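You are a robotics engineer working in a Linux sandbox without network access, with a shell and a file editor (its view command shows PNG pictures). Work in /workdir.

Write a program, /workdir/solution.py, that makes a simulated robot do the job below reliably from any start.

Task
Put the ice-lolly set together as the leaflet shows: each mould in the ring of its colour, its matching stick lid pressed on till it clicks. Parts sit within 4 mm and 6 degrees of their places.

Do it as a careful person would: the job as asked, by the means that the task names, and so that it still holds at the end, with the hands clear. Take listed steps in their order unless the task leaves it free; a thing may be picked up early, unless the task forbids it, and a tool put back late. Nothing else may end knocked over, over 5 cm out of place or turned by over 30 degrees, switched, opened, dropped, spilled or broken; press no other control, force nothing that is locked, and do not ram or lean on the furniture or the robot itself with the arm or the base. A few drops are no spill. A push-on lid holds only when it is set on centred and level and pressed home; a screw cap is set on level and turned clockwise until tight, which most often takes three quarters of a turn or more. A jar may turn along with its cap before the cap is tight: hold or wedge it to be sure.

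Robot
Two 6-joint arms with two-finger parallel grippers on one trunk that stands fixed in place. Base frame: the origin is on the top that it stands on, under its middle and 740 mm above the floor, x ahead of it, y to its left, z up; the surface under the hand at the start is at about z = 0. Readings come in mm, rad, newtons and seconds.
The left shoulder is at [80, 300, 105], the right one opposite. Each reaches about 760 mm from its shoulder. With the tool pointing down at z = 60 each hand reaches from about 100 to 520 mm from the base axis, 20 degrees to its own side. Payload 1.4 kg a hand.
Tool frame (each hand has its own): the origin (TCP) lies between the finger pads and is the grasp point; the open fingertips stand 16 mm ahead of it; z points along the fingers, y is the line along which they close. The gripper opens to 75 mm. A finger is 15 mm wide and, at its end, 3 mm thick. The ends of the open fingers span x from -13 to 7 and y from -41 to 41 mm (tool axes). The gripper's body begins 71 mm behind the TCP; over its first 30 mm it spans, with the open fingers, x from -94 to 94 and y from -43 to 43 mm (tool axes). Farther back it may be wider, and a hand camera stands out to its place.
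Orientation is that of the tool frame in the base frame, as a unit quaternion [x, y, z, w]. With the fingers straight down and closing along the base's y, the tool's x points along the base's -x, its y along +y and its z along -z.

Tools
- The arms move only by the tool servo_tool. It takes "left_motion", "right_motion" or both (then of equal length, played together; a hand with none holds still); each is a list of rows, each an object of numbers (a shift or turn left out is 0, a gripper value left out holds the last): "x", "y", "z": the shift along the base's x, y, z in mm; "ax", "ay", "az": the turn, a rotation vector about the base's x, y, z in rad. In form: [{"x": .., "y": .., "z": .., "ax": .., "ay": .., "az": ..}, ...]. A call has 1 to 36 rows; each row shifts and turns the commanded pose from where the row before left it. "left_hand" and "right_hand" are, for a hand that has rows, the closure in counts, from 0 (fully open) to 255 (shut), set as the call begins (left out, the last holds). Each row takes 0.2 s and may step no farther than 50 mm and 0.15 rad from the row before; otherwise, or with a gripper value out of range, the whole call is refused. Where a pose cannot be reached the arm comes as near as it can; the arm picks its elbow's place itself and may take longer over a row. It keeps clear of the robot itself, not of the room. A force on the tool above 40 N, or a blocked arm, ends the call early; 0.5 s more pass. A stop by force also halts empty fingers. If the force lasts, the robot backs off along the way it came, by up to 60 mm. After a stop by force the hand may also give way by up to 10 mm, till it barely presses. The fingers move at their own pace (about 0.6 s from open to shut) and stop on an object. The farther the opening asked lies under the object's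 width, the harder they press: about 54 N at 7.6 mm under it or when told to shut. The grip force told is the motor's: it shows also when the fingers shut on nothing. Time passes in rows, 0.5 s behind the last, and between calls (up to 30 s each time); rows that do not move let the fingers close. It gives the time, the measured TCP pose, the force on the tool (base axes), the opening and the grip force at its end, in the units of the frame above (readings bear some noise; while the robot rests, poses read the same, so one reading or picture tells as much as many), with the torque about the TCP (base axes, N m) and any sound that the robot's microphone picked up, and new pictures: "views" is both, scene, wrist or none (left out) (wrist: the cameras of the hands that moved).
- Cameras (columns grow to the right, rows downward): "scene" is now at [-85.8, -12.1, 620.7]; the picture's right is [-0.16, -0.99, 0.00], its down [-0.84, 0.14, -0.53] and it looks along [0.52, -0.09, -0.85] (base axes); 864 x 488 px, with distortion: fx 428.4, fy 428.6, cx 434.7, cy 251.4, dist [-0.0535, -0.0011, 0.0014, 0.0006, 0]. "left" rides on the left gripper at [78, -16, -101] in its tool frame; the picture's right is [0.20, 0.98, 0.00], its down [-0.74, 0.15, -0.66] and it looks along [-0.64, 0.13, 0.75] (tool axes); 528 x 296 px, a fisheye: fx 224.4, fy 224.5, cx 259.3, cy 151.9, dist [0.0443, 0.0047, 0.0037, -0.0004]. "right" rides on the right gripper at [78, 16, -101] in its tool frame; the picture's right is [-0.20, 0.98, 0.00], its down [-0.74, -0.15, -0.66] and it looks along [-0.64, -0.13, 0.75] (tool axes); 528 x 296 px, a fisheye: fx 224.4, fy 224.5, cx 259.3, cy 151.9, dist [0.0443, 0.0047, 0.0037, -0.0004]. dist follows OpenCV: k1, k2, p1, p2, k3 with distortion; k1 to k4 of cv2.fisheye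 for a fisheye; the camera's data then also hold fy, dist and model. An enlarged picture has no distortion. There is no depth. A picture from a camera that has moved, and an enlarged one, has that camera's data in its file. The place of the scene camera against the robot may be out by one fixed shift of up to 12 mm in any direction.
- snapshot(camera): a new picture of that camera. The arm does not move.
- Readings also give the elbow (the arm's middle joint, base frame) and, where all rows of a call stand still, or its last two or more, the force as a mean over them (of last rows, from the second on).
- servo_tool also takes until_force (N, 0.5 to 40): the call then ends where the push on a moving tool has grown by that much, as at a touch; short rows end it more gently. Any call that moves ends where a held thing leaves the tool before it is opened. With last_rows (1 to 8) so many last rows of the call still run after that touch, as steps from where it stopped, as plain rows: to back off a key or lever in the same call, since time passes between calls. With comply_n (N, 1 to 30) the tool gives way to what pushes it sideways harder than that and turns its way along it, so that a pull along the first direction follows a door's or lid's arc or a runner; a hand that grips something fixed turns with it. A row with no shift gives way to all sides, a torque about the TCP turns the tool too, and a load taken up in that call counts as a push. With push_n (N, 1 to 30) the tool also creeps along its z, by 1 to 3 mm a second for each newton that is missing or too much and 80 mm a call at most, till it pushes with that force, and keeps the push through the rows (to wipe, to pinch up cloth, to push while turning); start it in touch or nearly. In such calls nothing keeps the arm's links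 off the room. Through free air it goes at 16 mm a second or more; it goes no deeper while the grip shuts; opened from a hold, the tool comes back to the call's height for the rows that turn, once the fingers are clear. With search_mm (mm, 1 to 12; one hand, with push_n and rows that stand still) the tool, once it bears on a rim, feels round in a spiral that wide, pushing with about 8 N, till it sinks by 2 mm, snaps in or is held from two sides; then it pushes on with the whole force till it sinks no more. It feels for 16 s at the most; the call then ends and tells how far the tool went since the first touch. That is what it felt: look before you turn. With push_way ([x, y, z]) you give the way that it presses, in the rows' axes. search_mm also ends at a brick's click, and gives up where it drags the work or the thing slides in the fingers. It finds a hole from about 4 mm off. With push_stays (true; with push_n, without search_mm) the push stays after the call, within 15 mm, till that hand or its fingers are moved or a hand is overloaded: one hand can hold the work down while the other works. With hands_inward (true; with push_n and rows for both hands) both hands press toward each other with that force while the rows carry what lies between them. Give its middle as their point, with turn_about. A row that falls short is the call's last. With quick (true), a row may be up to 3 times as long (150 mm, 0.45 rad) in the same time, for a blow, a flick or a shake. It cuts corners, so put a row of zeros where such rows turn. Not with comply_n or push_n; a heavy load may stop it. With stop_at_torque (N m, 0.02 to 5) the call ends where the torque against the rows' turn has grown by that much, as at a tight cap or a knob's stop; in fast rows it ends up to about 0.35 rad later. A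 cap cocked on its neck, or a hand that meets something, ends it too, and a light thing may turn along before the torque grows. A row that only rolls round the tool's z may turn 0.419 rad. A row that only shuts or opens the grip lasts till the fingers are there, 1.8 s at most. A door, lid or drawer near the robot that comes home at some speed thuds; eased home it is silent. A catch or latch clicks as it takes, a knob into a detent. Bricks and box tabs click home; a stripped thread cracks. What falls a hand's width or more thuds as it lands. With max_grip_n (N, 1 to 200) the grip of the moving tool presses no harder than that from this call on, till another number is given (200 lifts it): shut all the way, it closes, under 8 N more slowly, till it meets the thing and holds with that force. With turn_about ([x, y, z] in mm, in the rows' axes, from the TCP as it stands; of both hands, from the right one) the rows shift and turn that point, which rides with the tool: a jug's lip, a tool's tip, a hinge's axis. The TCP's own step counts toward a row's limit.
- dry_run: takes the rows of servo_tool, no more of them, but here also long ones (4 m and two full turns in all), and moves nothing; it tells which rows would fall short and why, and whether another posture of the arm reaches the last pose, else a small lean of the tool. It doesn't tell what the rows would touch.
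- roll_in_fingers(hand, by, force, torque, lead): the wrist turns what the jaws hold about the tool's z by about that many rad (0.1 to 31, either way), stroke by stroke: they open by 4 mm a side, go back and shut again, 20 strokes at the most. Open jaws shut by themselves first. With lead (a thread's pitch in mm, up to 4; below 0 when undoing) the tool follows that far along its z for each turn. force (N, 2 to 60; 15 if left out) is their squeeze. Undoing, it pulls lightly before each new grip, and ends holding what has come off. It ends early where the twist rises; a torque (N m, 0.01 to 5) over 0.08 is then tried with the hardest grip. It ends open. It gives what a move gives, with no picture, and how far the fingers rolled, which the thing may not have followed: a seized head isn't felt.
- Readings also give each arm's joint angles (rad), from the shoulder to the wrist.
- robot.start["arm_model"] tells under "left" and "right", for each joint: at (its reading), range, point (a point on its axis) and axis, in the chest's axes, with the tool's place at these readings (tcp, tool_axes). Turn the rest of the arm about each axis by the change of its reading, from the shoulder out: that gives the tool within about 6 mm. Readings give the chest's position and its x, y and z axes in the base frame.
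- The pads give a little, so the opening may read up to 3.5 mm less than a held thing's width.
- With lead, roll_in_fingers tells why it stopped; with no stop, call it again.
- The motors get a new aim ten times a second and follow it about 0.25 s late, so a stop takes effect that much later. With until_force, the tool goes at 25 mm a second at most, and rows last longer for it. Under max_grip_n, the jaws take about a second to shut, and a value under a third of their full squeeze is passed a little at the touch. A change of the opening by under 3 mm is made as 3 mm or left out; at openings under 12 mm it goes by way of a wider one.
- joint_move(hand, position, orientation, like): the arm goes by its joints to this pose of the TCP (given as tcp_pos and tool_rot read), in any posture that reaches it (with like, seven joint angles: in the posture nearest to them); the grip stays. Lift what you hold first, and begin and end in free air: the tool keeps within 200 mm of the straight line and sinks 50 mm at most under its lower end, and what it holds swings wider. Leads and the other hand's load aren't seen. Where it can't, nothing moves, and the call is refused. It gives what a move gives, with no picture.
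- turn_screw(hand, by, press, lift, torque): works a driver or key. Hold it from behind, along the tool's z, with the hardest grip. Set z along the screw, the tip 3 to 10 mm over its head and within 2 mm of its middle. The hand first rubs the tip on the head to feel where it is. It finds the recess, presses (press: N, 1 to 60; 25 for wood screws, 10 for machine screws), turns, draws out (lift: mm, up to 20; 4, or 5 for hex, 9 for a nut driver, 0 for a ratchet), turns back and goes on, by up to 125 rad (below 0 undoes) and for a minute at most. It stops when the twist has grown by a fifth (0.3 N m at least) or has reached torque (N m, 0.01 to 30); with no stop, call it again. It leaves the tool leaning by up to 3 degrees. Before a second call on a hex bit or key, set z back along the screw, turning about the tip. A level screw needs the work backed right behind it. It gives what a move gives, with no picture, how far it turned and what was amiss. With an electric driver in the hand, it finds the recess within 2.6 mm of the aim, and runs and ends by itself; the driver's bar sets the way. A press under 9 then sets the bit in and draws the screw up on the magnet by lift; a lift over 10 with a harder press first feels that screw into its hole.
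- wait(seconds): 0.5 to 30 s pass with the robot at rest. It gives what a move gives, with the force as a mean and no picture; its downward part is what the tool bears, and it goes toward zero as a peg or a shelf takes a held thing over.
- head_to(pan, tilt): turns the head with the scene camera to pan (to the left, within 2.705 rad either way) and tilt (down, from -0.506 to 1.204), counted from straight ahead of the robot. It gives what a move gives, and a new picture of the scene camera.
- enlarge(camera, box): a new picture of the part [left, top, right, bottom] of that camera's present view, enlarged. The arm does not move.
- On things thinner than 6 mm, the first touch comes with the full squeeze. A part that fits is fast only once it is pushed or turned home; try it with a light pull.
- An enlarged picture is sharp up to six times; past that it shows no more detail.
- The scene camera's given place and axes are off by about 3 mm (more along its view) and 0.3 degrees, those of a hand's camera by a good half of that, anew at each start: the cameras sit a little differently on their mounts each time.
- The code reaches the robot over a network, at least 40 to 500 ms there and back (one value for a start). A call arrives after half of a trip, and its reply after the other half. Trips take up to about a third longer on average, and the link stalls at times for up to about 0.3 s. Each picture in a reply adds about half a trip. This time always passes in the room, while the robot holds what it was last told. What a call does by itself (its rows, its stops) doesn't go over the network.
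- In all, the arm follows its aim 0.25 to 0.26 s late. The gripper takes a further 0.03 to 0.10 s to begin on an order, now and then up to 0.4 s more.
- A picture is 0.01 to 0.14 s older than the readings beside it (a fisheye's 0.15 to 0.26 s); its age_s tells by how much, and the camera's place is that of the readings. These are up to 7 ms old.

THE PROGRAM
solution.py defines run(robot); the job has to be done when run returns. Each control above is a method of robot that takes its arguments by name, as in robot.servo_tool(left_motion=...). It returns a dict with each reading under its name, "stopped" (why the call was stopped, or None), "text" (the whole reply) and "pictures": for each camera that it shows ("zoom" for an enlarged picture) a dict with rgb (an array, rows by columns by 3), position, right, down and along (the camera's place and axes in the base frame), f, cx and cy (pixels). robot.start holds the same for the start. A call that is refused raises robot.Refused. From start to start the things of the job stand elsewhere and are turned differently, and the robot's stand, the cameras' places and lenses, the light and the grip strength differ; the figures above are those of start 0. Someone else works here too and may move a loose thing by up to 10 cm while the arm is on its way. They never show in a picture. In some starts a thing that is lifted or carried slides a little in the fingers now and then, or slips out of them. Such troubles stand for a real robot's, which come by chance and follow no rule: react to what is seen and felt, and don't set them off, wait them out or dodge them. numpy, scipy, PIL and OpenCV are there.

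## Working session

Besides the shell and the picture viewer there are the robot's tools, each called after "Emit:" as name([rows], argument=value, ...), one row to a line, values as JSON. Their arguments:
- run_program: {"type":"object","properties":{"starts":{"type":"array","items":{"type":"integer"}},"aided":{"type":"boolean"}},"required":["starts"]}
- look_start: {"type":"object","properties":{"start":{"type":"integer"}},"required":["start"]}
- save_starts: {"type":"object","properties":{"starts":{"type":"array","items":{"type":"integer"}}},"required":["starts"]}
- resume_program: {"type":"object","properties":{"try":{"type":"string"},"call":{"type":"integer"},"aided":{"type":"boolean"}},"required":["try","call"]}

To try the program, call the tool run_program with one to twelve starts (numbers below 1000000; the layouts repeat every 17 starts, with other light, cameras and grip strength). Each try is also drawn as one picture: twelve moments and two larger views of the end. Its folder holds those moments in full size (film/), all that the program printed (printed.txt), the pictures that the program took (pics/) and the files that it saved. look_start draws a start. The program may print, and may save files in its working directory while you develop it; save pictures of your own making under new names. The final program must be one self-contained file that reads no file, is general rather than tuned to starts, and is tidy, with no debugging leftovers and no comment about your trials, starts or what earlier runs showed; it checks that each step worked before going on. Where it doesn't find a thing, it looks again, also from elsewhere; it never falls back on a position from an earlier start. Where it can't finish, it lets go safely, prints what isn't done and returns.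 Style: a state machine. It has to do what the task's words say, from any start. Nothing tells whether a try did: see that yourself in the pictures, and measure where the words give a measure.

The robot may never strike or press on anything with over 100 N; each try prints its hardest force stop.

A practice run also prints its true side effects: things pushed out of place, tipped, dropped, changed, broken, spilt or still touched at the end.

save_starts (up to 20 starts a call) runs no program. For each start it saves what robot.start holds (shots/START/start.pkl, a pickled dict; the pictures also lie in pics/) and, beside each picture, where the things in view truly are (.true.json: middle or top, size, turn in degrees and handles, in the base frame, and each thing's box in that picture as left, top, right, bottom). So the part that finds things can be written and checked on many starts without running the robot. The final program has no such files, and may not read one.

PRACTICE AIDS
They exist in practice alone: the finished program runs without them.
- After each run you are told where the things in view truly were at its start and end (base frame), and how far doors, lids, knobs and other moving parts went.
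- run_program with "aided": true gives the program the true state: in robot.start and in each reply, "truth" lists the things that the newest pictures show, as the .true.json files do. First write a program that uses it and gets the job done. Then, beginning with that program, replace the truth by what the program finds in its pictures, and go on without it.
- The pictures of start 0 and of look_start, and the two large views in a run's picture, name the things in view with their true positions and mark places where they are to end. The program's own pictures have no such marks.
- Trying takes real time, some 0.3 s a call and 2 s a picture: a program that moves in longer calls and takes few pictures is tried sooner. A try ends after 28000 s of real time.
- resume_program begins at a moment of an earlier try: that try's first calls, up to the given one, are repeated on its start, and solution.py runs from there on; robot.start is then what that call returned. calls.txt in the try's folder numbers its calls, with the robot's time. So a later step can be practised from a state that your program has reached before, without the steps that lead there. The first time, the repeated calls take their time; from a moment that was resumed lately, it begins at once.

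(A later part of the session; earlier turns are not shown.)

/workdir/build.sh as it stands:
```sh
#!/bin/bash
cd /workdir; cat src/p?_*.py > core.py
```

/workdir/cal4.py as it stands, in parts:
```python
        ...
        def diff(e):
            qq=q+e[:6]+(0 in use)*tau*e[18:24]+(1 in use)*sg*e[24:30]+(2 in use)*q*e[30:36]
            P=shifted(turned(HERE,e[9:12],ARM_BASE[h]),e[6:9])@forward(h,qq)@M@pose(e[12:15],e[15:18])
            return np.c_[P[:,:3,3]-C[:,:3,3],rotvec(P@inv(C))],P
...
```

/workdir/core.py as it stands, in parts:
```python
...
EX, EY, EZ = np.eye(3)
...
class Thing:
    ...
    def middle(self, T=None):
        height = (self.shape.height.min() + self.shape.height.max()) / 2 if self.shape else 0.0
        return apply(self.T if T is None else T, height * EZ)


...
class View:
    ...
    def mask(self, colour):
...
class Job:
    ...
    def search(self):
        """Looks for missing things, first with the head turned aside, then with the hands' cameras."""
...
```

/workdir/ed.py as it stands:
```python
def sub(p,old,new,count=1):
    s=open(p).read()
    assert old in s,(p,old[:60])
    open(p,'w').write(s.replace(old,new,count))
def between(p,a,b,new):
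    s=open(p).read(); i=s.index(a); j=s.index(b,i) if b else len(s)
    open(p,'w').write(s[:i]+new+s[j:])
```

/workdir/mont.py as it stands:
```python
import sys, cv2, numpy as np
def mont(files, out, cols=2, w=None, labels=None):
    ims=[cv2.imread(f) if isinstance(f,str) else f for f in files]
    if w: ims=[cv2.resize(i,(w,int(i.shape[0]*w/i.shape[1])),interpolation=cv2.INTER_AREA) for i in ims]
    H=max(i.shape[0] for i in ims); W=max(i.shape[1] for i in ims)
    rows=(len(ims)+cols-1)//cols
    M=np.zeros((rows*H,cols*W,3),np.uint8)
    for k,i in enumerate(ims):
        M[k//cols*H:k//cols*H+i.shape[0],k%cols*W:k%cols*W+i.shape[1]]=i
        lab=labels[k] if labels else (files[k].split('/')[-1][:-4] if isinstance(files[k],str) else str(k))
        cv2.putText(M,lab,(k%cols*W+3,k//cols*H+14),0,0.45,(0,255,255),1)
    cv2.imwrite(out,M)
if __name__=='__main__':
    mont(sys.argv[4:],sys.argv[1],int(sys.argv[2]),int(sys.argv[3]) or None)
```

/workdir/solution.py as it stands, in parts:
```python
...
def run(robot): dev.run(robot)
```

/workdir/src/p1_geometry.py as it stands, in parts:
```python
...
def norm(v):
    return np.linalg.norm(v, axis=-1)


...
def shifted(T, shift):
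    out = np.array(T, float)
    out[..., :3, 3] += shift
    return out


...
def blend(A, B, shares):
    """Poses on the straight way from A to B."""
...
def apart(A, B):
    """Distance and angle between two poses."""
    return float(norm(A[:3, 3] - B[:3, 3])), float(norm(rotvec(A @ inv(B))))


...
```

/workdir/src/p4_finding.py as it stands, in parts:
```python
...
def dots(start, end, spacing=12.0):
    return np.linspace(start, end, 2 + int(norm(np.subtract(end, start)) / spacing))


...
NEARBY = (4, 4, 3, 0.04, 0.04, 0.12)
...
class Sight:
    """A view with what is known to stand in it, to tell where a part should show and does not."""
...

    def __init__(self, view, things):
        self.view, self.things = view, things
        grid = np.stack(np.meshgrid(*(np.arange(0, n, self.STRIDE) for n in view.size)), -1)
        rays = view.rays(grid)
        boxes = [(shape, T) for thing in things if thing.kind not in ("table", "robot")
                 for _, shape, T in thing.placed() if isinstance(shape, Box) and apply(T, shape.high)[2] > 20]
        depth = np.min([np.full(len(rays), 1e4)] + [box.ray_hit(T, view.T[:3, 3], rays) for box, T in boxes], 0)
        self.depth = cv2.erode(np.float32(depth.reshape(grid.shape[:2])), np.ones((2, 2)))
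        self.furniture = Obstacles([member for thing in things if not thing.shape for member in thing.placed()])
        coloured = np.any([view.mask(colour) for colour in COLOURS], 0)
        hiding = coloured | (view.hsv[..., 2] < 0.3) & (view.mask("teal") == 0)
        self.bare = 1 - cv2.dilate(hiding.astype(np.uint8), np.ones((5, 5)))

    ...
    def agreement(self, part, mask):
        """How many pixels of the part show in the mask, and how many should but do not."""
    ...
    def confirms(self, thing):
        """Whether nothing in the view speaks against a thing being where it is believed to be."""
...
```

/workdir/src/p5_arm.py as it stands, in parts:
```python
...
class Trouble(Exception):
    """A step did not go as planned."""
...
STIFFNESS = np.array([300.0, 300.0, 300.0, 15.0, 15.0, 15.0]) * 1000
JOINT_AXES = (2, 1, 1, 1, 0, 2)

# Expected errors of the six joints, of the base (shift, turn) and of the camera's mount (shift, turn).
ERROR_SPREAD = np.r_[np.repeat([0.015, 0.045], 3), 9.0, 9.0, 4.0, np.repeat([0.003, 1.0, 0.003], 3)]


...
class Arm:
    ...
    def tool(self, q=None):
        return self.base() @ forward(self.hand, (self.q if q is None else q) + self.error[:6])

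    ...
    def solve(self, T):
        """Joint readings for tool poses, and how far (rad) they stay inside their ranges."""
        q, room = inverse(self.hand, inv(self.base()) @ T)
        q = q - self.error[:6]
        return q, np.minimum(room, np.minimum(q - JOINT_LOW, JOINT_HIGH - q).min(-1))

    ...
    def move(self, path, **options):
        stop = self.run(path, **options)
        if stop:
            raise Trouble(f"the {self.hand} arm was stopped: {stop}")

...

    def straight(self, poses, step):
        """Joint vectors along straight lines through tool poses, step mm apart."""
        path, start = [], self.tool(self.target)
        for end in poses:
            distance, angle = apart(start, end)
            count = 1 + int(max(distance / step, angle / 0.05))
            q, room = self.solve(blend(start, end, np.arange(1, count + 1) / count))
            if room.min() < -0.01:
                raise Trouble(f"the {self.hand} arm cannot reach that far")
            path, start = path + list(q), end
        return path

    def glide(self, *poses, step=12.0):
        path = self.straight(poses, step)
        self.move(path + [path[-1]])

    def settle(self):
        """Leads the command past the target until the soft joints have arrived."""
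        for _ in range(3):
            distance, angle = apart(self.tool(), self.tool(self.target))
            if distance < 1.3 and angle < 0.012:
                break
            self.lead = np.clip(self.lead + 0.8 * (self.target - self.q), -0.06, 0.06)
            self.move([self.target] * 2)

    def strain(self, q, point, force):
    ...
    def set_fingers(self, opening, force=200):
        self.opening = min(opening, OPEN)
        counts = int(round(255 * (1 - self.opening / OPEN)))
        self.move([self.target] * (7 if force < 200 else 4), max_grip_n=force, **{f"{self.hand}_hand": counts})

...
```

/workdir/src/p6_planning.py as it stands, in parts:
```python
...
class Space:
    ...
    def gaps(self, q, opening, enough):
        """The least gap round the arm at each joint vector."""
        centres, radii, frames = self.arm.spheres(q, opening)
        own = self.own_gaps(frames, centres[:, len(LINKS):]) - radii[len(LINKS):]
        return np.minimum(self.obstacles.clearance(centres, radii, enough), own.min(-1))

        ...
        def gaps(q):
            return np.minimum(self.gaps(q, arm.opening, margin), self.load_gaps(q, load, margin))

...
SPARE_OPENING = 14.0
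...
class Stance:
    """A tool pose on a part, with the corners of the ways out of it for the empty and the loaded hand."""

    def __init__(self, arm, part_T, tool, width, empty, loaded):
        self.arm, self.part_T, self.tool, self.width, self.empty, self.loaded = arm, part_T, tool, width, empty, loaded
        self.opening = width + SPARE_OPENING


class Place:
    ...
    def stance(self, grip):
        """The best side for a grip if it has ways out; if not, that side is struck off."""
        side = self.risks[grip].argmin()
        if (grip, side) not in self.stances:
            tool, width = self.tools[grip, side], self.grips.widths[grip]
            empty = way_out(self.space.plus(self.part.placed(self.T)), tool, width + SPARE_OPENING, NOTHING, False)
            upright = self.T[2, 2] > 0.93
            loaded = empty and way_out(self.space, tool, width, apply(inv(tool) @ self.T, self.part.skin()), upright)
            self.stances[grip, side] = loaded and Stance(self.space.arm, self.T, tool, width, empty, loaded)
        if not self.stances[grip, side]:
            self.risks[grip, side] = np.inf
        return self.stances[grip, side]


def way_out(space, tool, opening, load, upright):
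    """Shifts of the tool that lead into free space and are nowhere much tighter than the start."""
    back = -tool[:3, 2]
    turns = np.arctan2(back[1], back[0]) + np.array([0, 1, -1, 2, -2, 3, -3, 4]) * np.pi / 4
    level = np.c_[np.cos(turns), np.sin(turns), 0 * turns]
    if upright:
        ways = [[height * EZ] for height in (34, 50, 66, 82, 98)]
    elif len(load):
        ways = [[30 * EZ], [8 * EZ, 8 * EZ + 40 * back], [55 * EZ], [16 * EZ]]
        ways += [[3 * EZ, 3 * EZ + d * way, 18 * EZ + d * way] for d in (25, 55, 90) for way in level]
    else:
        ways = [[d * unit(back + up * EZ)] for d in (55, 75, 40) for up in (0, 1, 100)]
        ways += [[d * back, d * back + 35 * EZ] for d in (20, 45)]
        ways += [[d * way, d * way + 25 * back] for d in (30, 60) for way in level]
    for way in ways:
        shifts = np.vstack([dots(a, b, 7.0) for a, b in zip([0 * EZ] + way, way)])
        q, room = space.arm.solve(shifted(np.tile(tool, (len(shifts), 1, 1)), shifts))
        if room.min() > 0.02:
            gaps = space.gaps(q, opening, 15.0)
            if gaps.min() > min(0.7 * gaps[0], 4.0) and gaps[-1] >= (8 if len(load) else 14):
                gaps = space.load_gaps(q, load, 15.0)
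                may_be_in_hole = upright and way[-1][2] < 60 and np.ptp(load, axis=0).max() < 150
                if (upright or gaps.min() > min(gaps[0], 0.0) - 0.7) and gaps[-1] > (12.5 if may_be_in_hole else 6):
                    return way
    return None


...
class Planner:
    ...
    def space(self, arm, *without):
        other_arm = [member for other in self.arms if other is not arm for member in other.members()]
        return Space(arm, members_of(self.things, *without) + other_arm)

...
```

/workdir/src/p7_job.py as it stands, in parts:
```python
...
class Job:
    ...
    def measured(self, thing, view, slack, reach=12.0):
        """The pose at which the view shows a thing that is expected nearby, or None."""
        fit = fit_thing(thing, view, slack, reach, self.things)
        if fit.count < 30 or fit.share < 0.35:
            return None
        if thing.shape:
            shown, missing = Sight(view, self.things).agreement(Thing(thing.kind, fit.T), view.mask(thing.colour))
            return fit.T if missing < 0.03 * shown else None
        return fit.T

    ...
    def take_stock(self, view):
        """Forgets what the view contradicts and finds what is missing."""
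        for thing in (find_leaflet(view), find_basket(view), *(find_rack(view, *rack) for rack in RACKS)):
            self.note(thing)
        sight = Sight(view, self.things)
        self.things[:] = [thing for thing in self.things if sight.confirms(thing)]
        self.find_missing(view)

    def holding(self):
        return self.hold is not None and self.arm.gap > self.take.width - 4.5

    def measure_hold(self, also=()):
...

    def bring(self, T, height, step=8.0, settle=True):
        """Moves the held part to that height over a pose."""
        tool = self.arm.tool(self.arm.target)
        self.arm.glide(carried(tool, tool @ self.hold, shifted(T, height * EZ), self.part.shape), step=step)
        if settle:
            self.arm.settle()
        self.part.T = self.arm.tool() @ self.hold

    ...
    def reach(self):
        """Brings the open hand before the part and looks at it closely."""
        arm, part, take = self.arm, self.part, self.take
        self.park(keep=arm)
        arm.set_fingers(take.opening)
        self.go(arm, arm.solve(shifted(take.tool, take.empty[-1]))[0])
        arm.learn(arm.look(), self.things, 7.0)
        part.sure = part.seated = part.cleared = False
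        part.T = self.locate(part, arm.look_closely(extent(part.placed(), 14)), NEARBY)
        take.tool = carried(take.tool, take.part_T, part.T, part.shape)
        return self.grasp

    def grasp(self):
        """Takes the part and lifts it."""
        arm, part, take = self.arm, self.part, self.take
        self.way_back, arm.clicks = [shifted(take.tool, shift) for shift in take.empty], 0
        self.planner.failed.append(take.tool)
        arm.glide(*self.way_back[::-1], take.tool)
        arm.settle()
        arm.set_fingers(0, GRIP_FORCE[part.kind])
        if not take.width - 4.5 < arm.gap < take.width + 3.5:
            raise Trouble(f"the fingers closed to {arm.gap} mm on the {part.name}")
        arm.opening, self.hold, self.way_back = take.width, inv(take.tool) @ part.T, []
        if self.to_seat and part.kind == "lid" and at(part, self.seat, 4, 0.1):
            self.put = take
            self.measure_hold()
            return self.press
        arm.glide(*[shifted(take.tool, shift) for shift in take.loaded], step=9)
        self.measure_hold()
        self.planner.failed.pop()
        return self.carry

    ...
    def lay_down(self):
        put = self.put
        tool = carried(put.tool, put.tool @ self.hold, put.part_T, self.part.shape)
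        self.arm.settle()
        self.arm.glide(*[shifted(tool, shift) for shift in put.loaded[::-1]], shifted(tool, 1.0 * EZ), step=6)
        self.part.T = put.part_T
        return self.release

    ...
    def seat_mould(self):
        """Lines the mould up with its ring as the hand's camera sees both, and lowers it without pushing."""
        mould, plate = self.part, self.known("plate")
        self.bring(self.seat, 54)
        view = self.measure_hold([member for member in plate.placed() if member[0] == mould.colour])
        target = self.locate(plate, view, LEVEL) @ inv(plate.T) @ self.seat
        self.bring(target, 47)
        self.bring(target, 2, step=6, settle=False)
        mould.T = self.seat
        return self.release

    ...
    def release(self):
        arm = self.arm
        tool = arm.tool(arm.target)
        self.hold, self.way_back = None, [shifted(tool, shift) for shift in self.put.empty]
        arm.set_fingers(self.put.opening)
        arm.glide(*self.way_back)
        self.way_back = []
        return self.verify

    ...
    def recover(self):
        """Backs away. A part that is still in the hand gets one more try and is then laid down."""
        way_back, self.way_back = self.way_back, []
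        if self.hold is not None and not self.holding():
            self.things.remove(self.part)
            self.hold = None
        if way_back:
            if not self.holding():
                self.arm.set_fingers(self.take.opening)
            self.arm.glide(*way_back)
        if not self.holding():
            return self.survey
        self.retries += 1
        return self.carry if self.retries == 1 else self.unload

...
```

```bash
cd /workdir && cat > e1.py <<'E'
from ed import *
p='src/p5_arm.py'
sub(p,'''JOINT_AXES = (2, 1, 1, 1, 0, 2)
''','''JOINT_AXES = (2, 1, 1, 1, 0, 2)

# How far friction makes each joint trail its command (rad).
FRICTION = np.array([2.0, 5.0, 3.0, 10.0, 10.0, 8.0]) / 1000
''')
between(p,'    def straight(self','    def settle(self','''    def glide(self, *poses, step=5.0, **options):
        """Moves slowly along straight lines through tool poses, since the soft wrist strays from them at speed."""
        path = [self.target]
        for end in poses:
            start = self.tool(path[-1])
            distance, angle = apart(start, end)
            count = 1 + int(max(distance, 100 * angle) / step)
            q, room = self.solve(blend(start, end, np.arange(1, count + 1) / count))
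            if room.min() < -0.01:
                raise Trouble(f"the {self.hand} arm cannot reach that far")
            path += list(q)
        rows = list(path[1:] + FRICTION * np.tanh(np.diff(path, axis=0) / 0.002))
        self.move(rows + [rows[-1], path[-1]], **options)

    def astray(self):
        return apart(self.tool(), self.tool(self.target))[0]

''')
sub(p,'''            if distance < 1.3 and angle < 0.012:
                break
''','''            if distance < 1.3 and angle < 0.012:
                break
            if distance > 12:
                raise Trouble(f"the {self.hand} hand is caught on something")
''')
sub(p,'''    def astray(self):
        return apart(self.tool(), self.tool(self.target))[0]

''','')
p='src/p4_finding.py'
sub(p,'def __init__(self, view, things):','def __init__(self, view, things, halo=2):')
sub(p,'np.ones((5, 5)))','np.ones((2 * halo + 1,) * 2))')
p='src/p6_planning.py'
sub(p,'''    def __init__(self, arm, part_T, tool, width, empty, loaded):
        self.arm, self.part_T, self.tool, self.width, self.empty, self.loaded = arm, part_T, tool, width, empty, loaded
        self.opening = width + SPARE_OPENING
''','''    def __init__(self, space, part_T, tool, width, empty, loaded):
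        self.arm, self.part_T, self.tool, self.width = space.arm, part_T, tool, width
        self.space, self.empty, self.loaded = space, empty, loaded

    def opening(self):
        """The opening that leaves the fingers as far from other things as from the part."""
        q, _ = along(self.arm, self.tool, self.empty)
        spares = [spare for spare in (32, 26, 20) if self.space.gaps(q, self.width + spare, 15.0).min() >= spare / 2 - 4]
        return self.width + max(spares, default=SPARE_OPENING)
''')
sub(p,'Stance(self.space.arm, self.T','Stance(self.space, self.T')
sub(p,'''        shifts = np.vstack([dots(a, b, 7.0) for a, b in zip([0 * EZ] + way, way)])
        q, room = space.arm.solve(shifted(np.tile(tool, (len(shifts), 1, 1)), shifts))
''','''        q, room = along(space.arm, tool, way)
''')
sub(p,'''def way_out(space''','''def along(arm, tool, way):
    """Solves the arm's joints for a tool that is shifted through the corners of a way."""
    shifts = np.vstack([dots(a, b, 7.0) for a, b in zip([0 * EZ] + way, way)])
    return arm.solve(shifted(np.tile(tool, (len(shifts), 1, 1)), shifts))


def way_out(space''')
p='src/p7_job.py'
sub(p,'''            shown, missing = Sight(view, self.things).agreement(Thing(thing.kind, fit.T), view.mask(thing.colour))
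            return fit.T if missing < 0.03 * shown else None
''','''            pale_rim = int(3 * view.focal[0] / norm(thing.middle() - view.T[:3, 3]))
            shown, missing = Sight(view, self.things, pale_rim).agreement(Thing(thing.kind, fit.T), view.mask(thing.colour))
            return fit.T if missing < 0.04 * shown else None
''')
sub(p,'arm.set_fingers(take.opening)','arm.set_fingers(take.opening())')
sub(p,'arm.set_fingers(self.put.opening)','arm.set_fingers(self.put.opening())')
sub(p,'self.arm.set_fingers(self.take.opening)','self.arm.set_fingers(self.take.opening())')
sub(p,'arm.glide(*self.way_back[::-1], take.tool)','arm.glide(*self.way_back[::-1], take.tool, until_force=15)')
sub(p,'for shift in take.loaded], step=9)','for shift in take.loaded])')
sub(p,'def bring(self, T, height, step=8.0, settle=True):','def bring(self, T, height, step=5.0, settle=True):')
sub(p,'shifted(tool, 1.0 * EZ), step=6)','shifted(tool, 1.0 * EZ))')
sub(p,'self.bring(target, 2, step=6, settle=False)','self.bring(target, 2, settle=False)')
sub(p,'''        self.things[:] = [thing for thing in self.things if sight.confirms(thing)]
''','''        self.things[:] = [thing for thing in self.things if sight.confirms(thing)]
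        if self.part in self.things and not self.part.sure:
            T = self.measured(self.part, view, NEARBY)
            if T is not None:
                self.part.T, self.part.sure = T, True
''')
E
python3 e1.py && ./build.sh && grep -n "opening" src/p7_job.py; cat solution.py
```

```text
347:        arm.set_fingers(take.opening())
365:        arm.opening, self.hold, self.way_back = take.width, inv(take.tool) @ part.T, []
467:        arm.set_fingers(self.put.opening())
492:                self.arm.set_fingers(self.take.opening())
import sys
sys.path.insert(0,'/workdir')
import dev
def run(robot): dev.run(robot)
```

Emit:
run_program(starts=[3,14], aided=true)

```text
start 3: the program ran to its end; ended at 1266 s after 658 calls; force stops 0; side effects: none; picture: runs/022_start3/film.png
truly, at the start (base frame, mm): steel lolly stand middle [351.0, -1.0, 34.0], turned 169.0 degrees; white rack plate middle [204.0, -303.0, 25.0], turned -90.0 degrees; green lolly mould middle [451.0, 339.0, 51.0], turned -43.0 degrees; purple lolly mould middle [456.0, 230.0, 51.0], turned 78.0 degrees; orange lolly mould middle [419.0, 161.0, 51.0], turned -140.0 degrees; yellow lolly mould middle [189.0, 376.0, 51.0], turned 124.0 degrees; red lolly mould middle [175.0, 234.0, 51.0], turned -69.0 degrees; blue lolly mould middle [280.0, 195.0, 51.0], turned -90.0 degrees; blue stick lid middle [445.0, -156.0, 24.0], turned 114.0 degrees; yellow stick lid middle [573.0, -418.0, 24.0], turned -109.0 degrees; red stick lid middle [404.0, -399.0, 56.0], turned -100.0 degrees; orange stick lid middle [357.0, -229.0, 56.0], turned -100.0 degrees; green stick lid middle [343.0, -308.0, 56.0], turned -100.0 degrees; purple stick lid middle [330.0, -386.0, 56.0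], turned -100.0 degrees; right mould board middle [297.0, -300.0, 32.0], turned -100.0 degrees; left mould board middle [325.0, 275.0, 22.0], turned -90.0 degrees
truly, at the end (base frame, mm): steel lolly stand middle [351.0, -1.0, 34.0], turned 169.0 degrees; white rack plate middle [352.0, -2.0, 67.0], turned 169.0 degrees; green lolly mould middle [425.0, 32.0, 55.0], turned -85.0 degrees; purple lolly mould middle [299.0, 56.0, 55.0], turned 40.0 degrees; orange lolly mould middle [345.0, -46.0, 55.0], turned -176.0 degrees; yellow lolly mould middle [280.0, -36.0, 55.0], turned -32.0 degrees; red lolly mould middle [407.0, -58.0, 55.0], turned -172.0 degrees; blue lolly mould middle [628.0, 293.0, 19.0], turned 145.0 degrees; blue stick lid middle [616.0, 260.0, 21.0], turned -13.0 degrees; yellow stick lid middle [280.0, -36.0, 89.0], turned 47.0 degrees; red stick lid middle [407.0, -58.0, 89.0], turned -32.0 degrees; orange stick lid middle [345.0, -46.0, 89.0], turned -41.0 degrees; green stick lid middle [425.0, 32.0, 89.0], turned 1.0 degrees; purple stick lid middle [299.0, 56.0, 89.0], turned 20.0 degrees
calls 658 undone 2 carries 24 troubles 13 real 819s cpu 78s

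start 14: the program ran to its end; ended at 1847 s after 1047 calls; force stops 0; side effects: none; picture: runs/022_start14/film.png
truly, at the start (base frame, mm): steel lolly stand middle [270.0, -52.0, 34.0], turned -87.0 degrees; white rack plate middle [222.0, -385.0, 25.0], turned 99.0 degrees; green lolly mould middle [469.0, 308.0, 51.0], turned -39.0 degrees; purple lolly mould middle [458.0, 386.0, 51.0], turned -33.0 degrees; orange lolly mould middle [476.0, 109.0, 43.0], turned -160.0 degrees; yellow lolly mould middle [217.0, 326.0, 51.0], turned -152.0 degrees; red lolly mould middle [218.0, 243.0, 51.0], turned -179.0 degrees; blue lolly mould middle [427.0, 241.0, 51.0], turned -12.0 degrees; blue stick lid middle [450.0, 40.0, 24.0], turned 53.0 degrees; yellow stick lid middle [476.0, -578.0, 24.0], turned 148.0 degrees; red stick lid middle [369.0, -540.0, 24.0], turned -107.0 degrees; orange stick lid middle [444.0, -160.0, 24.0], turned -161.0 degrees; green stick lid middle [372.0, -335.0, 56.0], turned -90.0 degrees; purple stick lid middle [372.0, -415.0, 56.0], turned -90.0 degrees; left mould board middle [325.0, 275.0, 22.0], turned -90.0 degrees; right mould board middle [325.0, -335.0, 32.0], turned -90.0 degrees
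truly, at the end (base frame, mm): steel lolly stand middle [270.0, -52.0, 34.0], turned -87.0 degrees; white rack plate middle [270.0, -51.0, 67.0], turned -86.0 degrees; green lolly mould middle [221.0, 8.0, 55.0], turned -73.0 degrees; purple lolly mould middle [229.0, -119.0, 55.0], turned -162.0 degrees; orange lolly mould middle [316.0, -50.0, 55.0], turned 168.0 degrees; yellow lolly mould middle [321.0, -111.0, 55.0], turned -162.0 degrees; red lolly mould middle [313.0, 15.0, 55.0], turned 104.0 degrees; blue lolly mould middle [142.0, -165.0, 43.0], turned 35.0 degrees; blue stick lid middle [450.0, 40.0, 24.0], turned 53.0 degrees; yellow stick lid middle [321.0, -111.0, 89.0], turned -177.0 degrees; red stick lid middle [245.0, -417.0, 25.0], turned -49.0 degrees; orange stick lid middle [444.0, -160.0, 24.0], turned -161.0 degrees; green stick lid middle [372.0, -335.0, 56.0], turned -90.0 degrees; purple stick lid middle [372.0, -415.0, 56.0], turned -90.0 degrees; right mould board middle [325.0, -335.0, 32.0], turned -90.0 degrees
calls 1047 undone 8 carries 47 troubles 30 real 1208s cpu 111s
```

```bash
cd /workdir && cat > lt.sh <<'E'
#!/bin/bash
# lt.sh run start [width]: plans, troubles and results only
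grep -E "PLAN|^!!|VERIFIED|  rests|NOT CONF|found|Traceback|Error|^> (search|unload|give_up)" /workdir/runs/$1_start$2/log.txt | sed -E 's/ ways .*//; s/np.float64//g' | cut -c1-${3:-150}
E
chmod +x lt.sh; ./lt.sh 022 3
```

```text
  PLAN plate [ 204.4 -302.7   13.4] t0 right w8.0 lean 23 at [ 0.  0. 20.] to SEAT t0
  VERIFIED plate [352.3  -1.8  55.6] t0
  PLAN yellow mould [189.4 376.1  50.3] t1 left w42.0 lean 30 at [ 0. -0. -7.] to SEAT t0
  VERIFIED yellow mould [282.  -34.6  53.7] t0
  PLAN orange mould [419.7 161.   50.2] t0 left w42.0 lean 30 at [-0.  0. -7.] to SEAT t0
  VERIFIED orange mould [344.8 -48.1  53.4] t0
  PLAN red mould [175.4 234.   50.3] t1 right w42.0 lean 45 at [ 0.  0. -7.] to SEAT t0
  VERIFIED red mould [408.2 -57.5  54. ] t1
  PLAN purple mould [456.4 230.2  50.4] t1 left w42.0 lean 30 at [ 0.  0. -7.] to SEAT t0
  VERIFIED purple mould [298.5  56.   54.3] t1
  PLAN blue mould [280.8 195.3  50.4] t0 left w42.0 lean 30 at [ 0.  0. -7.] to SEAT t0
  VERIFIED blue mould [360.5  45.6  54. ] t0
  PLAN green mould [451.7 339.3  50.3] t1 left w42.0 lean 30 at [ 0. -0. -7.] to SEAT t0
  VERIFIED green mould [425.6  31.4  53.3] t1
  PLAN yellow lid [ 572.7 -417.1   24. ] t112 right w8.0 lean -75 at [ -7.5  -4.3 -25.7] to [ 206.2 -279.6   28.3] t71
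  rests yellow lid [ 210.4 -287.8   24.5] t71
  PLAN yellow lid [ 210.4 -287.8   24.5] t71 right w16.0 lean 30 at [-2.4 -0.6 26.3] to SEAT t0
!! grasp Trouble('the right arm was stopped: out of reach')
  PLAN yellow lid [ 209.4 -286.9   26.5] t70 left w16.0 lean 30 at [ 0.  -2.5 26.3] to SEAT t0
!! grasp Trouble('the left arm was stopped: out of reach')
  PLAN yellow lid [ 209.1 -286.6   27.1] t70 right w16.0 lean 52 at [-3.4 -2.  25. ] to SEAT t0
  VERIFIED yellow lid [280.7 -35.5  89.6] t0
  PLAN orange lid [ 357.4 -228.6   55.9] t0 right w16.0 lean 30 at [ 0.  0. 28.] to SEAT t0
  VERIFIED orange lid [345.9 -45.6  88.2] t0
  PLAN red lid [ 404.2 -398.8   55.9] t0 right w16.0 lean 30 at [ 0.  0. 28.] to SEAT t1
  VERIFIED red lid [409.4 -58.1  87.8] t0
  PLAN purple lid [ 330.4 -386.3   55.9] t0 right w16.0 lean 30 at [ 0. -0. 28.] to SEAT t1
  VERIFIED purple lid [299.   56.   89.9] t0
  PLAN blue lid [ 444.9 -156.1   24. ] t112 left w8.0 lean -60 at [ -7.5   2.  -23.5] to [149.3  59.7  20.3] t71
  rests blue lid [145.3  57.7  18.2] t71
  PLAN blue lid [145.3  57.7  18.2] t71 left w16.0 lean 45 at [-3.5  0.  25.5] to SEAT t0
!! seat_lid Trouble('the blue lid did not go into its mould')
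  rests blue lid [363.   42.   88.5] t0
  PLAN blue lid [363.   42.   88.5] t0 left w16.0 lean 37 at [ 0. -0. 28.] to SEAT t0
!! seat_lid Trouble('the blue mould is not where it was')
!! seat_lid Trouble('the blue mould is not where it was')
> unload blue lid call 469
  rests blue lid [446.4 224.   25.7] t71 unsure
  fit148 NOT CONFIRMED blue mould [360.5  45.6  54. ] t0 ((693.0), (1245.0))
  fit149 NOT CONFIRMED blue lid [446.4 224.   25.7] t71 unsure ((96.0), (2382.0))
  found blue mould [459.5 177.5  27.2] t86
  found blue lid [477.4 204.6  27.6] t86 unsure
  PLAN blue lid [477.4 204.6  27.6] t86 unsure left w16.0 lean 53 at [-2.8  2.8 31. ] to [ 247.4 -345.1   28.3] t71
> unload blue lid call 499
  rests blue lid [545.  296.8  17.7] t71 unsure
  fit156 NOT CONFIRMED blue mould [459.5 177.5  27.2] t86 ((0.0), (5184.0))
  fit157 NOT CONFIRMED blue lid [545.  296.8  17.7] t71 unsure ((0.0), (2349.0))
  found blue mould [626.5 292.4  19.7] t87
  found blue lid [602.2 260.6  24.1] t113 unsure
  PLAN blue lid [602.2 260.6  24.1] t113 unsure left w8.0 lean -97 at [ -4.5  -7.7 -29.2] to [129.1  78.6  20.3] t71
!! reach Trouble('the blue lid is not where it was')
  PLAN blue lid [602.2 260.6  24.1] t113 unsure left w8.0 lean 150 at [ -1.2  -4.3 -35.8] to [ 264.1 -291.6   29. ] t112
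!! reach Trouble('the blue lid is not where it was')
  PLAN blue lid [602.2 260.6  24.1] t113 unsure left w8.0 lean -97 at [ -4.5  -7.7 -29.2] to [158.8 -23.3  21. ] t112
!! reach Trouble('the blue lid is not where it was')
  PLAN blue lid [602.2 260.6  24.1] t113 unsure left w8.0 lean -97 at [ -4.5  -7.7 -29.2] to [153.4 -67.   21. ] t112
!! reach Trouble('the blue lid is not where it was')
  PLAN blue lid [602.2 260.6  24.1] t113 unsure left w8.0 lean 150 at [ -1.2  -4.3 -35.8] to [ 244.1 -323.3   29. ] t112
!! reach Trouble('the blue lid is not where it was')
!! choose Trouble('no way to take the blue mould')
  found blue mould [624.4 294.6  20.3] t87 unsure
  found blue mould [627.4 289.3  22.7] t90
!! choose Trouble('no way to take the blue mould')
  found blue mould [628.6 296.3  18.7] t85
!! choose Trouble('no way to take the blue mould')
  PLAN green lid [ 343.7 -307.3   56.1] t0 right w16.0 lean 38 at [ 0.  0. 28.] to SEAT t1
  VERIFIED green lid [426.3  31.8  88.4] t0
```

```bash
cd /workdir && ./lt.sh 022 14 | head -90
```

```text
  PLAN plate [ 222.4 -384.6   13.6] t0 right w8.0 lean 30 at [ 0.  0. 20.] to SEAT t0
  VERIFIED plate [269.9 -51.6  56. ] t0
  PLAN yellow mould [217.8 326.3  51. ] t1 left w42.0 lean 30 at [ 0.  0. -7.] to SEAT t0
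  VERIFIED yellow mould [ 320.3 -112.6   53.7] t0
  PLAN orange mould [477.2 109.3  42.3] t1 left w42.0 lean 30 at [ 0.  0. -7.] to SEAT t0
  VERIFIED orange mould [318.  -50.8  54.2] t0
  PLAN red mould [218.7 243.2  50.8] t1 left w42.0 lean 30 at [ 0.  0. -7.] to SEAT t0
  VERIFIED red mould [314.3  12.6  54.3] t0
  PLAN purple mould [459.4 386.8  50.5] t1 left w42.0 lean 30 at [-0.  0. -7.] to SEAT t0
  rests purple mould [ 224.  -119.1   56.4] t8
  PLAN purple mould [ 224.  -119.1   56.4] t8 right w42.0 lean 30 at [-0. -0. -7.] to SEAT t0
  rests purple mould [ 224.8 -117.1   55.2] t7
  PLAN purple mould [ 224.8 -117.1   55.2] t7 right w42.0 lean 30 at [-0.  0. -7.] to SEAT t0
!! reach Trouble('the purple mould is not where it was')
  PLAN purple mould [ 225.9 -117.2   55.3] t5 right w42.0 lean 30 at [-0.  0. -7.] to SEAT t0
!! reach Trouble('the purple mould is not where it was')
  PLAN purple mould [ 226.7 -117.5   55.1] t3 right w42.0 lean 30 at [ 0. -0. -7.] to SEAT t0
  rests purple mould [ 225.3 -119.7   55.2] t6
  PLAN purple mould [ 225.3 -119.7   55.2] t6 right w42.0 lean 30 at [ 0.  0. -7.] to SEAT t0
!! reach Trouble('the purple mould is not where it was')
  PLAN purple mould [ 226.  -119.8   55.1] t5 right w42.0 lean 30 at [ 0.  0. -7.] to SEAT t0
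!! reach Trouble('the purple mould is not where it was')
  PLAN purple mould [ 226.1 -119.7   55.2] t5 right w42.0 lean 30 at [ 0.  0. -7.] to SEAT t0
!! reach Trouble('the purple mould is not where it was')
  PLAN purple mould [ 226.3 -119.9   55.2] t4 right w42.0 lean 30 at [ 0.  0. -7.] to SEAT t0
!! reach Trouble('the purple mould is not where it was')
  PLAN blue mould [428.5 241.5  50.4] t0 left w42.0 lean 30 at [-0. -0. -7.] to SEAT t0
  rests blue mould [221.  -52.2  56.9] t9
  PLAN blue mould [221.  -52.2  56.9] t9 left w42.0 lean 30 at [ 0.  0. -7.] to SEAT t0
!! reach Trouble('the blue mould is not where it was')
  PLAN blue mould [222.2 -52.9  55.7] t8 left w42.0 lean 30 at [ 0.  0. -7.] to SEAT t0
!! reach Trouble('the blue mould is not where it was')
  PLAN blue mould [222.6 -53.1  54.9] t8 left w42.0 lean 30 at [ 0.  0. -7.] to SEAT t0
!! reach Trouble('the blue mould is not where it was')
  PLAN blue mould [222.8 -53.3  54.5] t8 left w42.0 lean 30 at [-0.  0. -7.] to SEAT t0
!! reach Trouble('the blue mould is not where it was')
  PLAN blue mould [223.1 -53.7  53.9] t8 left w42.0 lean 30 at [ 0.  0. -7.] to SEAT t0
  rests blue mould [221.1 -56.   55.3] t7
  PLAN blue mould [221.1 -56.   55.3] t7 right w42.0 lean 15 at [ 0.  0. -7.] to SEAT t0
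  rests blue mould [221.  -55.3  56.5] t8
  PLAN blue mould [221.  -55.3  56.5] t8 right w42.0 lean 15 at [ 0.  0. -7.] to SEAT t0
  rests blue mould [223.9 -54.2  54.5] t0 unsure
  fit144 NOT CONFIRMED blue mould [223.9 -54.2  54.5] t0 unsure ((1440.0), (1431.0))
  found blue mould [  63.  -180.    19.9] t87
  PLAN blue mould [  63.  -180.    19.9] t87 right w42.0 lean 60 at [-4.3  0.  -4.5] to SEAT t0
!! grasp Trouble('the right arm was stopped: out of reach')
!! carry Trouble('the right arm was stopped: out of reach')
> unload blue mould call 450
  rests blue mould [ 132.4 -154.1   42.5] t0 unsure
  fit149 NOT CONFIRMED blue mould [ 132.4 -154.1   42.5] t0 unsure ((2907.0), (2982.0))
  found blue mould [ 151.  -171.1   45.2] t18
  PLAN green mould [470.5 308.6  50.4] t1 left w42.0 lean 30 at [ 0. -0. -7.] to SEAT t0
  rests green mould [217.5   9.9  56.2] t9
  PLAN green mould [217.5   9.9  56.2] t9 left w42.0 lean 30 at [ 0.  0. -7.] to SEAT t0
  rests green mould [217.4   8.6  55.6] t7
  PLAN green mould [217.4   8.6  55.6] t7 left w42.0 lean 30 at [ 0.  0. -7.] to SEAT t0
  rests green mould [217.7   7.8  54.8] t8
  PLAN green mould [217.7   7.8  54.8] t8 right w42.0 lean 30 at [ 0. -0. -7.] to SEAT t0
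  rests green mould [217.2  10.   56.1] t7
  PLAN green mould [217.2  10.   56.1] t7 left w42.0 lean 30 at [ 0. -0. -7.] to SEAT t0
  rests green mould [218.2   6.8  55.7] t8
  PLAN green mould [218.2   6.8  55.7] t8 left w42.0 lean 30 at [ 0.  0. -7.] to SEAT t0
!! reach Trouble('the green mould is not where it was')
  PLAN green mould [219.8   6.4  54.7] t6 right w42.0 lean 30 at [ 0. -0. -7.] to SEAT t0
  rests green mould [217.2   7.8  56.3] t7
  PLAN green mould [217.2   7.8  56.3] t7 left w42.0 lean 30 at [ 0.  0. -7.] to SEAT t0
  rests green mould [217.5   9.7  55.3] t6
  PLAN green mould [217.5   9.7  55.3] t6 left w42.0 lean 30 at [-0.  0. -7.] to SEAT t0
  rests green mould [217.8   7.4  55.9] t7
  PLAN yellow lid [ 476.3 -577.3   24. ] t113 right w8.0 lean -67 at [  0.   0. -28.] to [ 214.2 -514.8   21. ] t112
  rests yellow lid [ 221.8 -516.4   24.1] t115
  PLAN yellow lid [ 221.8 -516.4   24.1] t115 right w16.0 lean 75 at [-8.7  0.  18.3] to SEAT t0
!! seat_lid Trouble('the yellow lid did not go into its mould')
!! seat_lid Trouble('the yellow lid did not go into its mould')
> unload yellow lid call 743
  rests yellow lid [430.3 -94.3  14.3] t70
  PLAN yellow lid [430.3 -94.3  14.3] t70 right w16.0 lean 75 at [-0. -0. 22.] to SEAT t0
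!! seat_lid Trouble('the yellow lid did not go into its mould')
!! seat_lid Trouble('the yellow lid did not go into its mould')
> unload yellow lid call 791
  rests yellow lid [408.3 -21.2  13.8] t72
  PLAN yellow lid [408.3 -21.2  13.8] t72 right w16.0 lean 60 at [-4.3 -0.  24.5] to SEAT t0
!! seat_lid Trouble('the yellow lid did not go into its mould')
!! seat_lid Trouble('the yellow lid did not go into its mould')
> unload yellow lid call 844
  rests yellow lid [ 263.  -247.    21.3] t67
  PLAN yellow lid [ 263.  -247.    21.3] t67 right w16.0 lean 60 at [-3.7  2.2 24.5] to SEAT t0
!! seat_lid Trouble('the yellow lid cannot be made out in the hand')
  VERIFIED yellow lid [ 322.3 -111.6   88.8] t0
  PLAN orange lid [ 444.4 -159.6   24. ] t112 right w8.0 lean -82 at [ -8.6   2.3 -26.8] to [ 163.9 -543.5   20.3] t71
```

```bash
cd /workdir && grep -E "verify (purple|blue|green|red|yellow|orange) mould at|reach (purple|blue) mould at" runs/022_start14/log.txt | cut -c1-170 | head -16; python3 - <<'E'
import re,subprocess
L=[l for l in open('/workdir/runs/022_start14/log.txt') if re.search(r'fit\d+ (verify|reach) (purple|blue|green|red) mould',l)]
n=[int(re.search(r'fit(\d+)',l).group(1)) for l in L]
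v=[k for k,l in zip(n,L) if 'verify' in l]; r=[k for k,l in zip(n,L) if 'reach' in l]
subprocess.run(['python3','/workdir/mont.py','/workdir/v/m1.png','3','520']+[f'/workdir/runs/022_start14/fit{k:03d}.jpg' for k in v[:2]+v[4:5]+r[3:5]+r[11:12]])
E
```

```text
  fit26 verify yellow mould at [ 320.6 -112.8   96.2] t0.4 moved [ 1.1  0.1 -0.6] 0.4d n=92 share=0.90 | vs truth [ 1.3 -0.6 -1.3] t0
  fit33 verify orange mould at [318.2 -51.   96.7] t0.3 moved [ 2.4 -1.9 -0.3] 0.2d n=96 share=0.74 | vs truth [ 1.   0.2 -0.8] t0
  fit40 verify red mould at [314.6  12.5  96.8] t0.5 moved [ 2.5 -2.4 -0.3] 0.4d n=102 share=0.77 | vs truth [ 1.3 -0.4 -0.7] t0
  fit42 reach purple mould at [458.9 391.3  91.7] t1.4 moved [-1.2  4.2 -1.4] 1.3d n=128 share=0.63 | vs truth [-0.   5.9 -1.8] t0
  fit47 verify purple mould at [ 229.6 -120.5   98.5] t7.8 moved [ 2.  -2.3  1.6] 7.8d n=63 share=0.36 | vs truth [-4.   0.9  1.4] t0
  fit49 reach purple mould at [ 229.5 -118.6   98.4] t2.1 moved [-0.1  1.9 -0. ] 6.2d n=142 share=0.48 | vs truth [0.  0.9 1. ] t0
  fit64 verify purple mould at [ 229.7 -118.8   97.3] t7.0 moved [ 2.1 -0.6  0.5] 6.9d n=119 share=0.43 | vs truth [-3.2  0.9  0.2] t0
  fit66 reach purple mould at [ 230.1 -117.8  102. ] t15.7 moved [0.4 1.  4.7] 9.2d n=66 share=0.33 | vs truth [-9.4  0.7  6.1] t0
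  fit69 reach purple mould at [ 230.3 -117.6  101.6] t16.7 moved [1.3 1.  3.9] 12.5d n=56 share=0.25 | vs truth [-9.9  1.1  5.9] t0
  fit72 reach purple mould at [ 228.6 -116.4   97. ] t0.8 moved [-0.3  2.2 -0.5] 2.4d n=116 share=0.48 | vs truth [-0.1  1.7 -0.5] t0
  fit81 verify purple mould at [ 229.5 -120.9   97.5] t5.8 moved [ 1.9 -2.7  0.6] 5.8d n=59 share=0.39 | vs truth [-2.7  0.3  0.2] t0
  fit83 reach purple mould at [ 230.1 -119.8  101.7] t16.2 moved [0.6 1.1 4.2] 10.6d n=58 share=0.29 | vs truth [-9.7  0.6  5.9] t0
  fit86 reach purple mould at [ 230.1 -119.8  101.5] t16.5 moved [0.7 1.1 4. ] 12.0d n=45 share=0.26 | vs truth [-10.    0.6   5.8] t0
  fit89 reach purple mould at [ 230.  -119.7  101.8] t16.6 moved [0.8 1.1 4.3] 12.3d n=68 share=0.33 | vs truth [-10.1   0.8   6.1] t0
  fit92 reach purple mould at [ 229.6 -119.8  102.1] t16.3 moved [0.4 1.  4.4] 12.5d n=37 share=0.21 | vs truth [-10.4   0.6   6.3] t0
  fit95 reach blue mould at [429.1 241.9  93.4] t1.7 moved [0.4 0.2 0.5] 1.5d n=175 share=0.88 | vs truth [ 0.9  0.9 -0.1] t0
```

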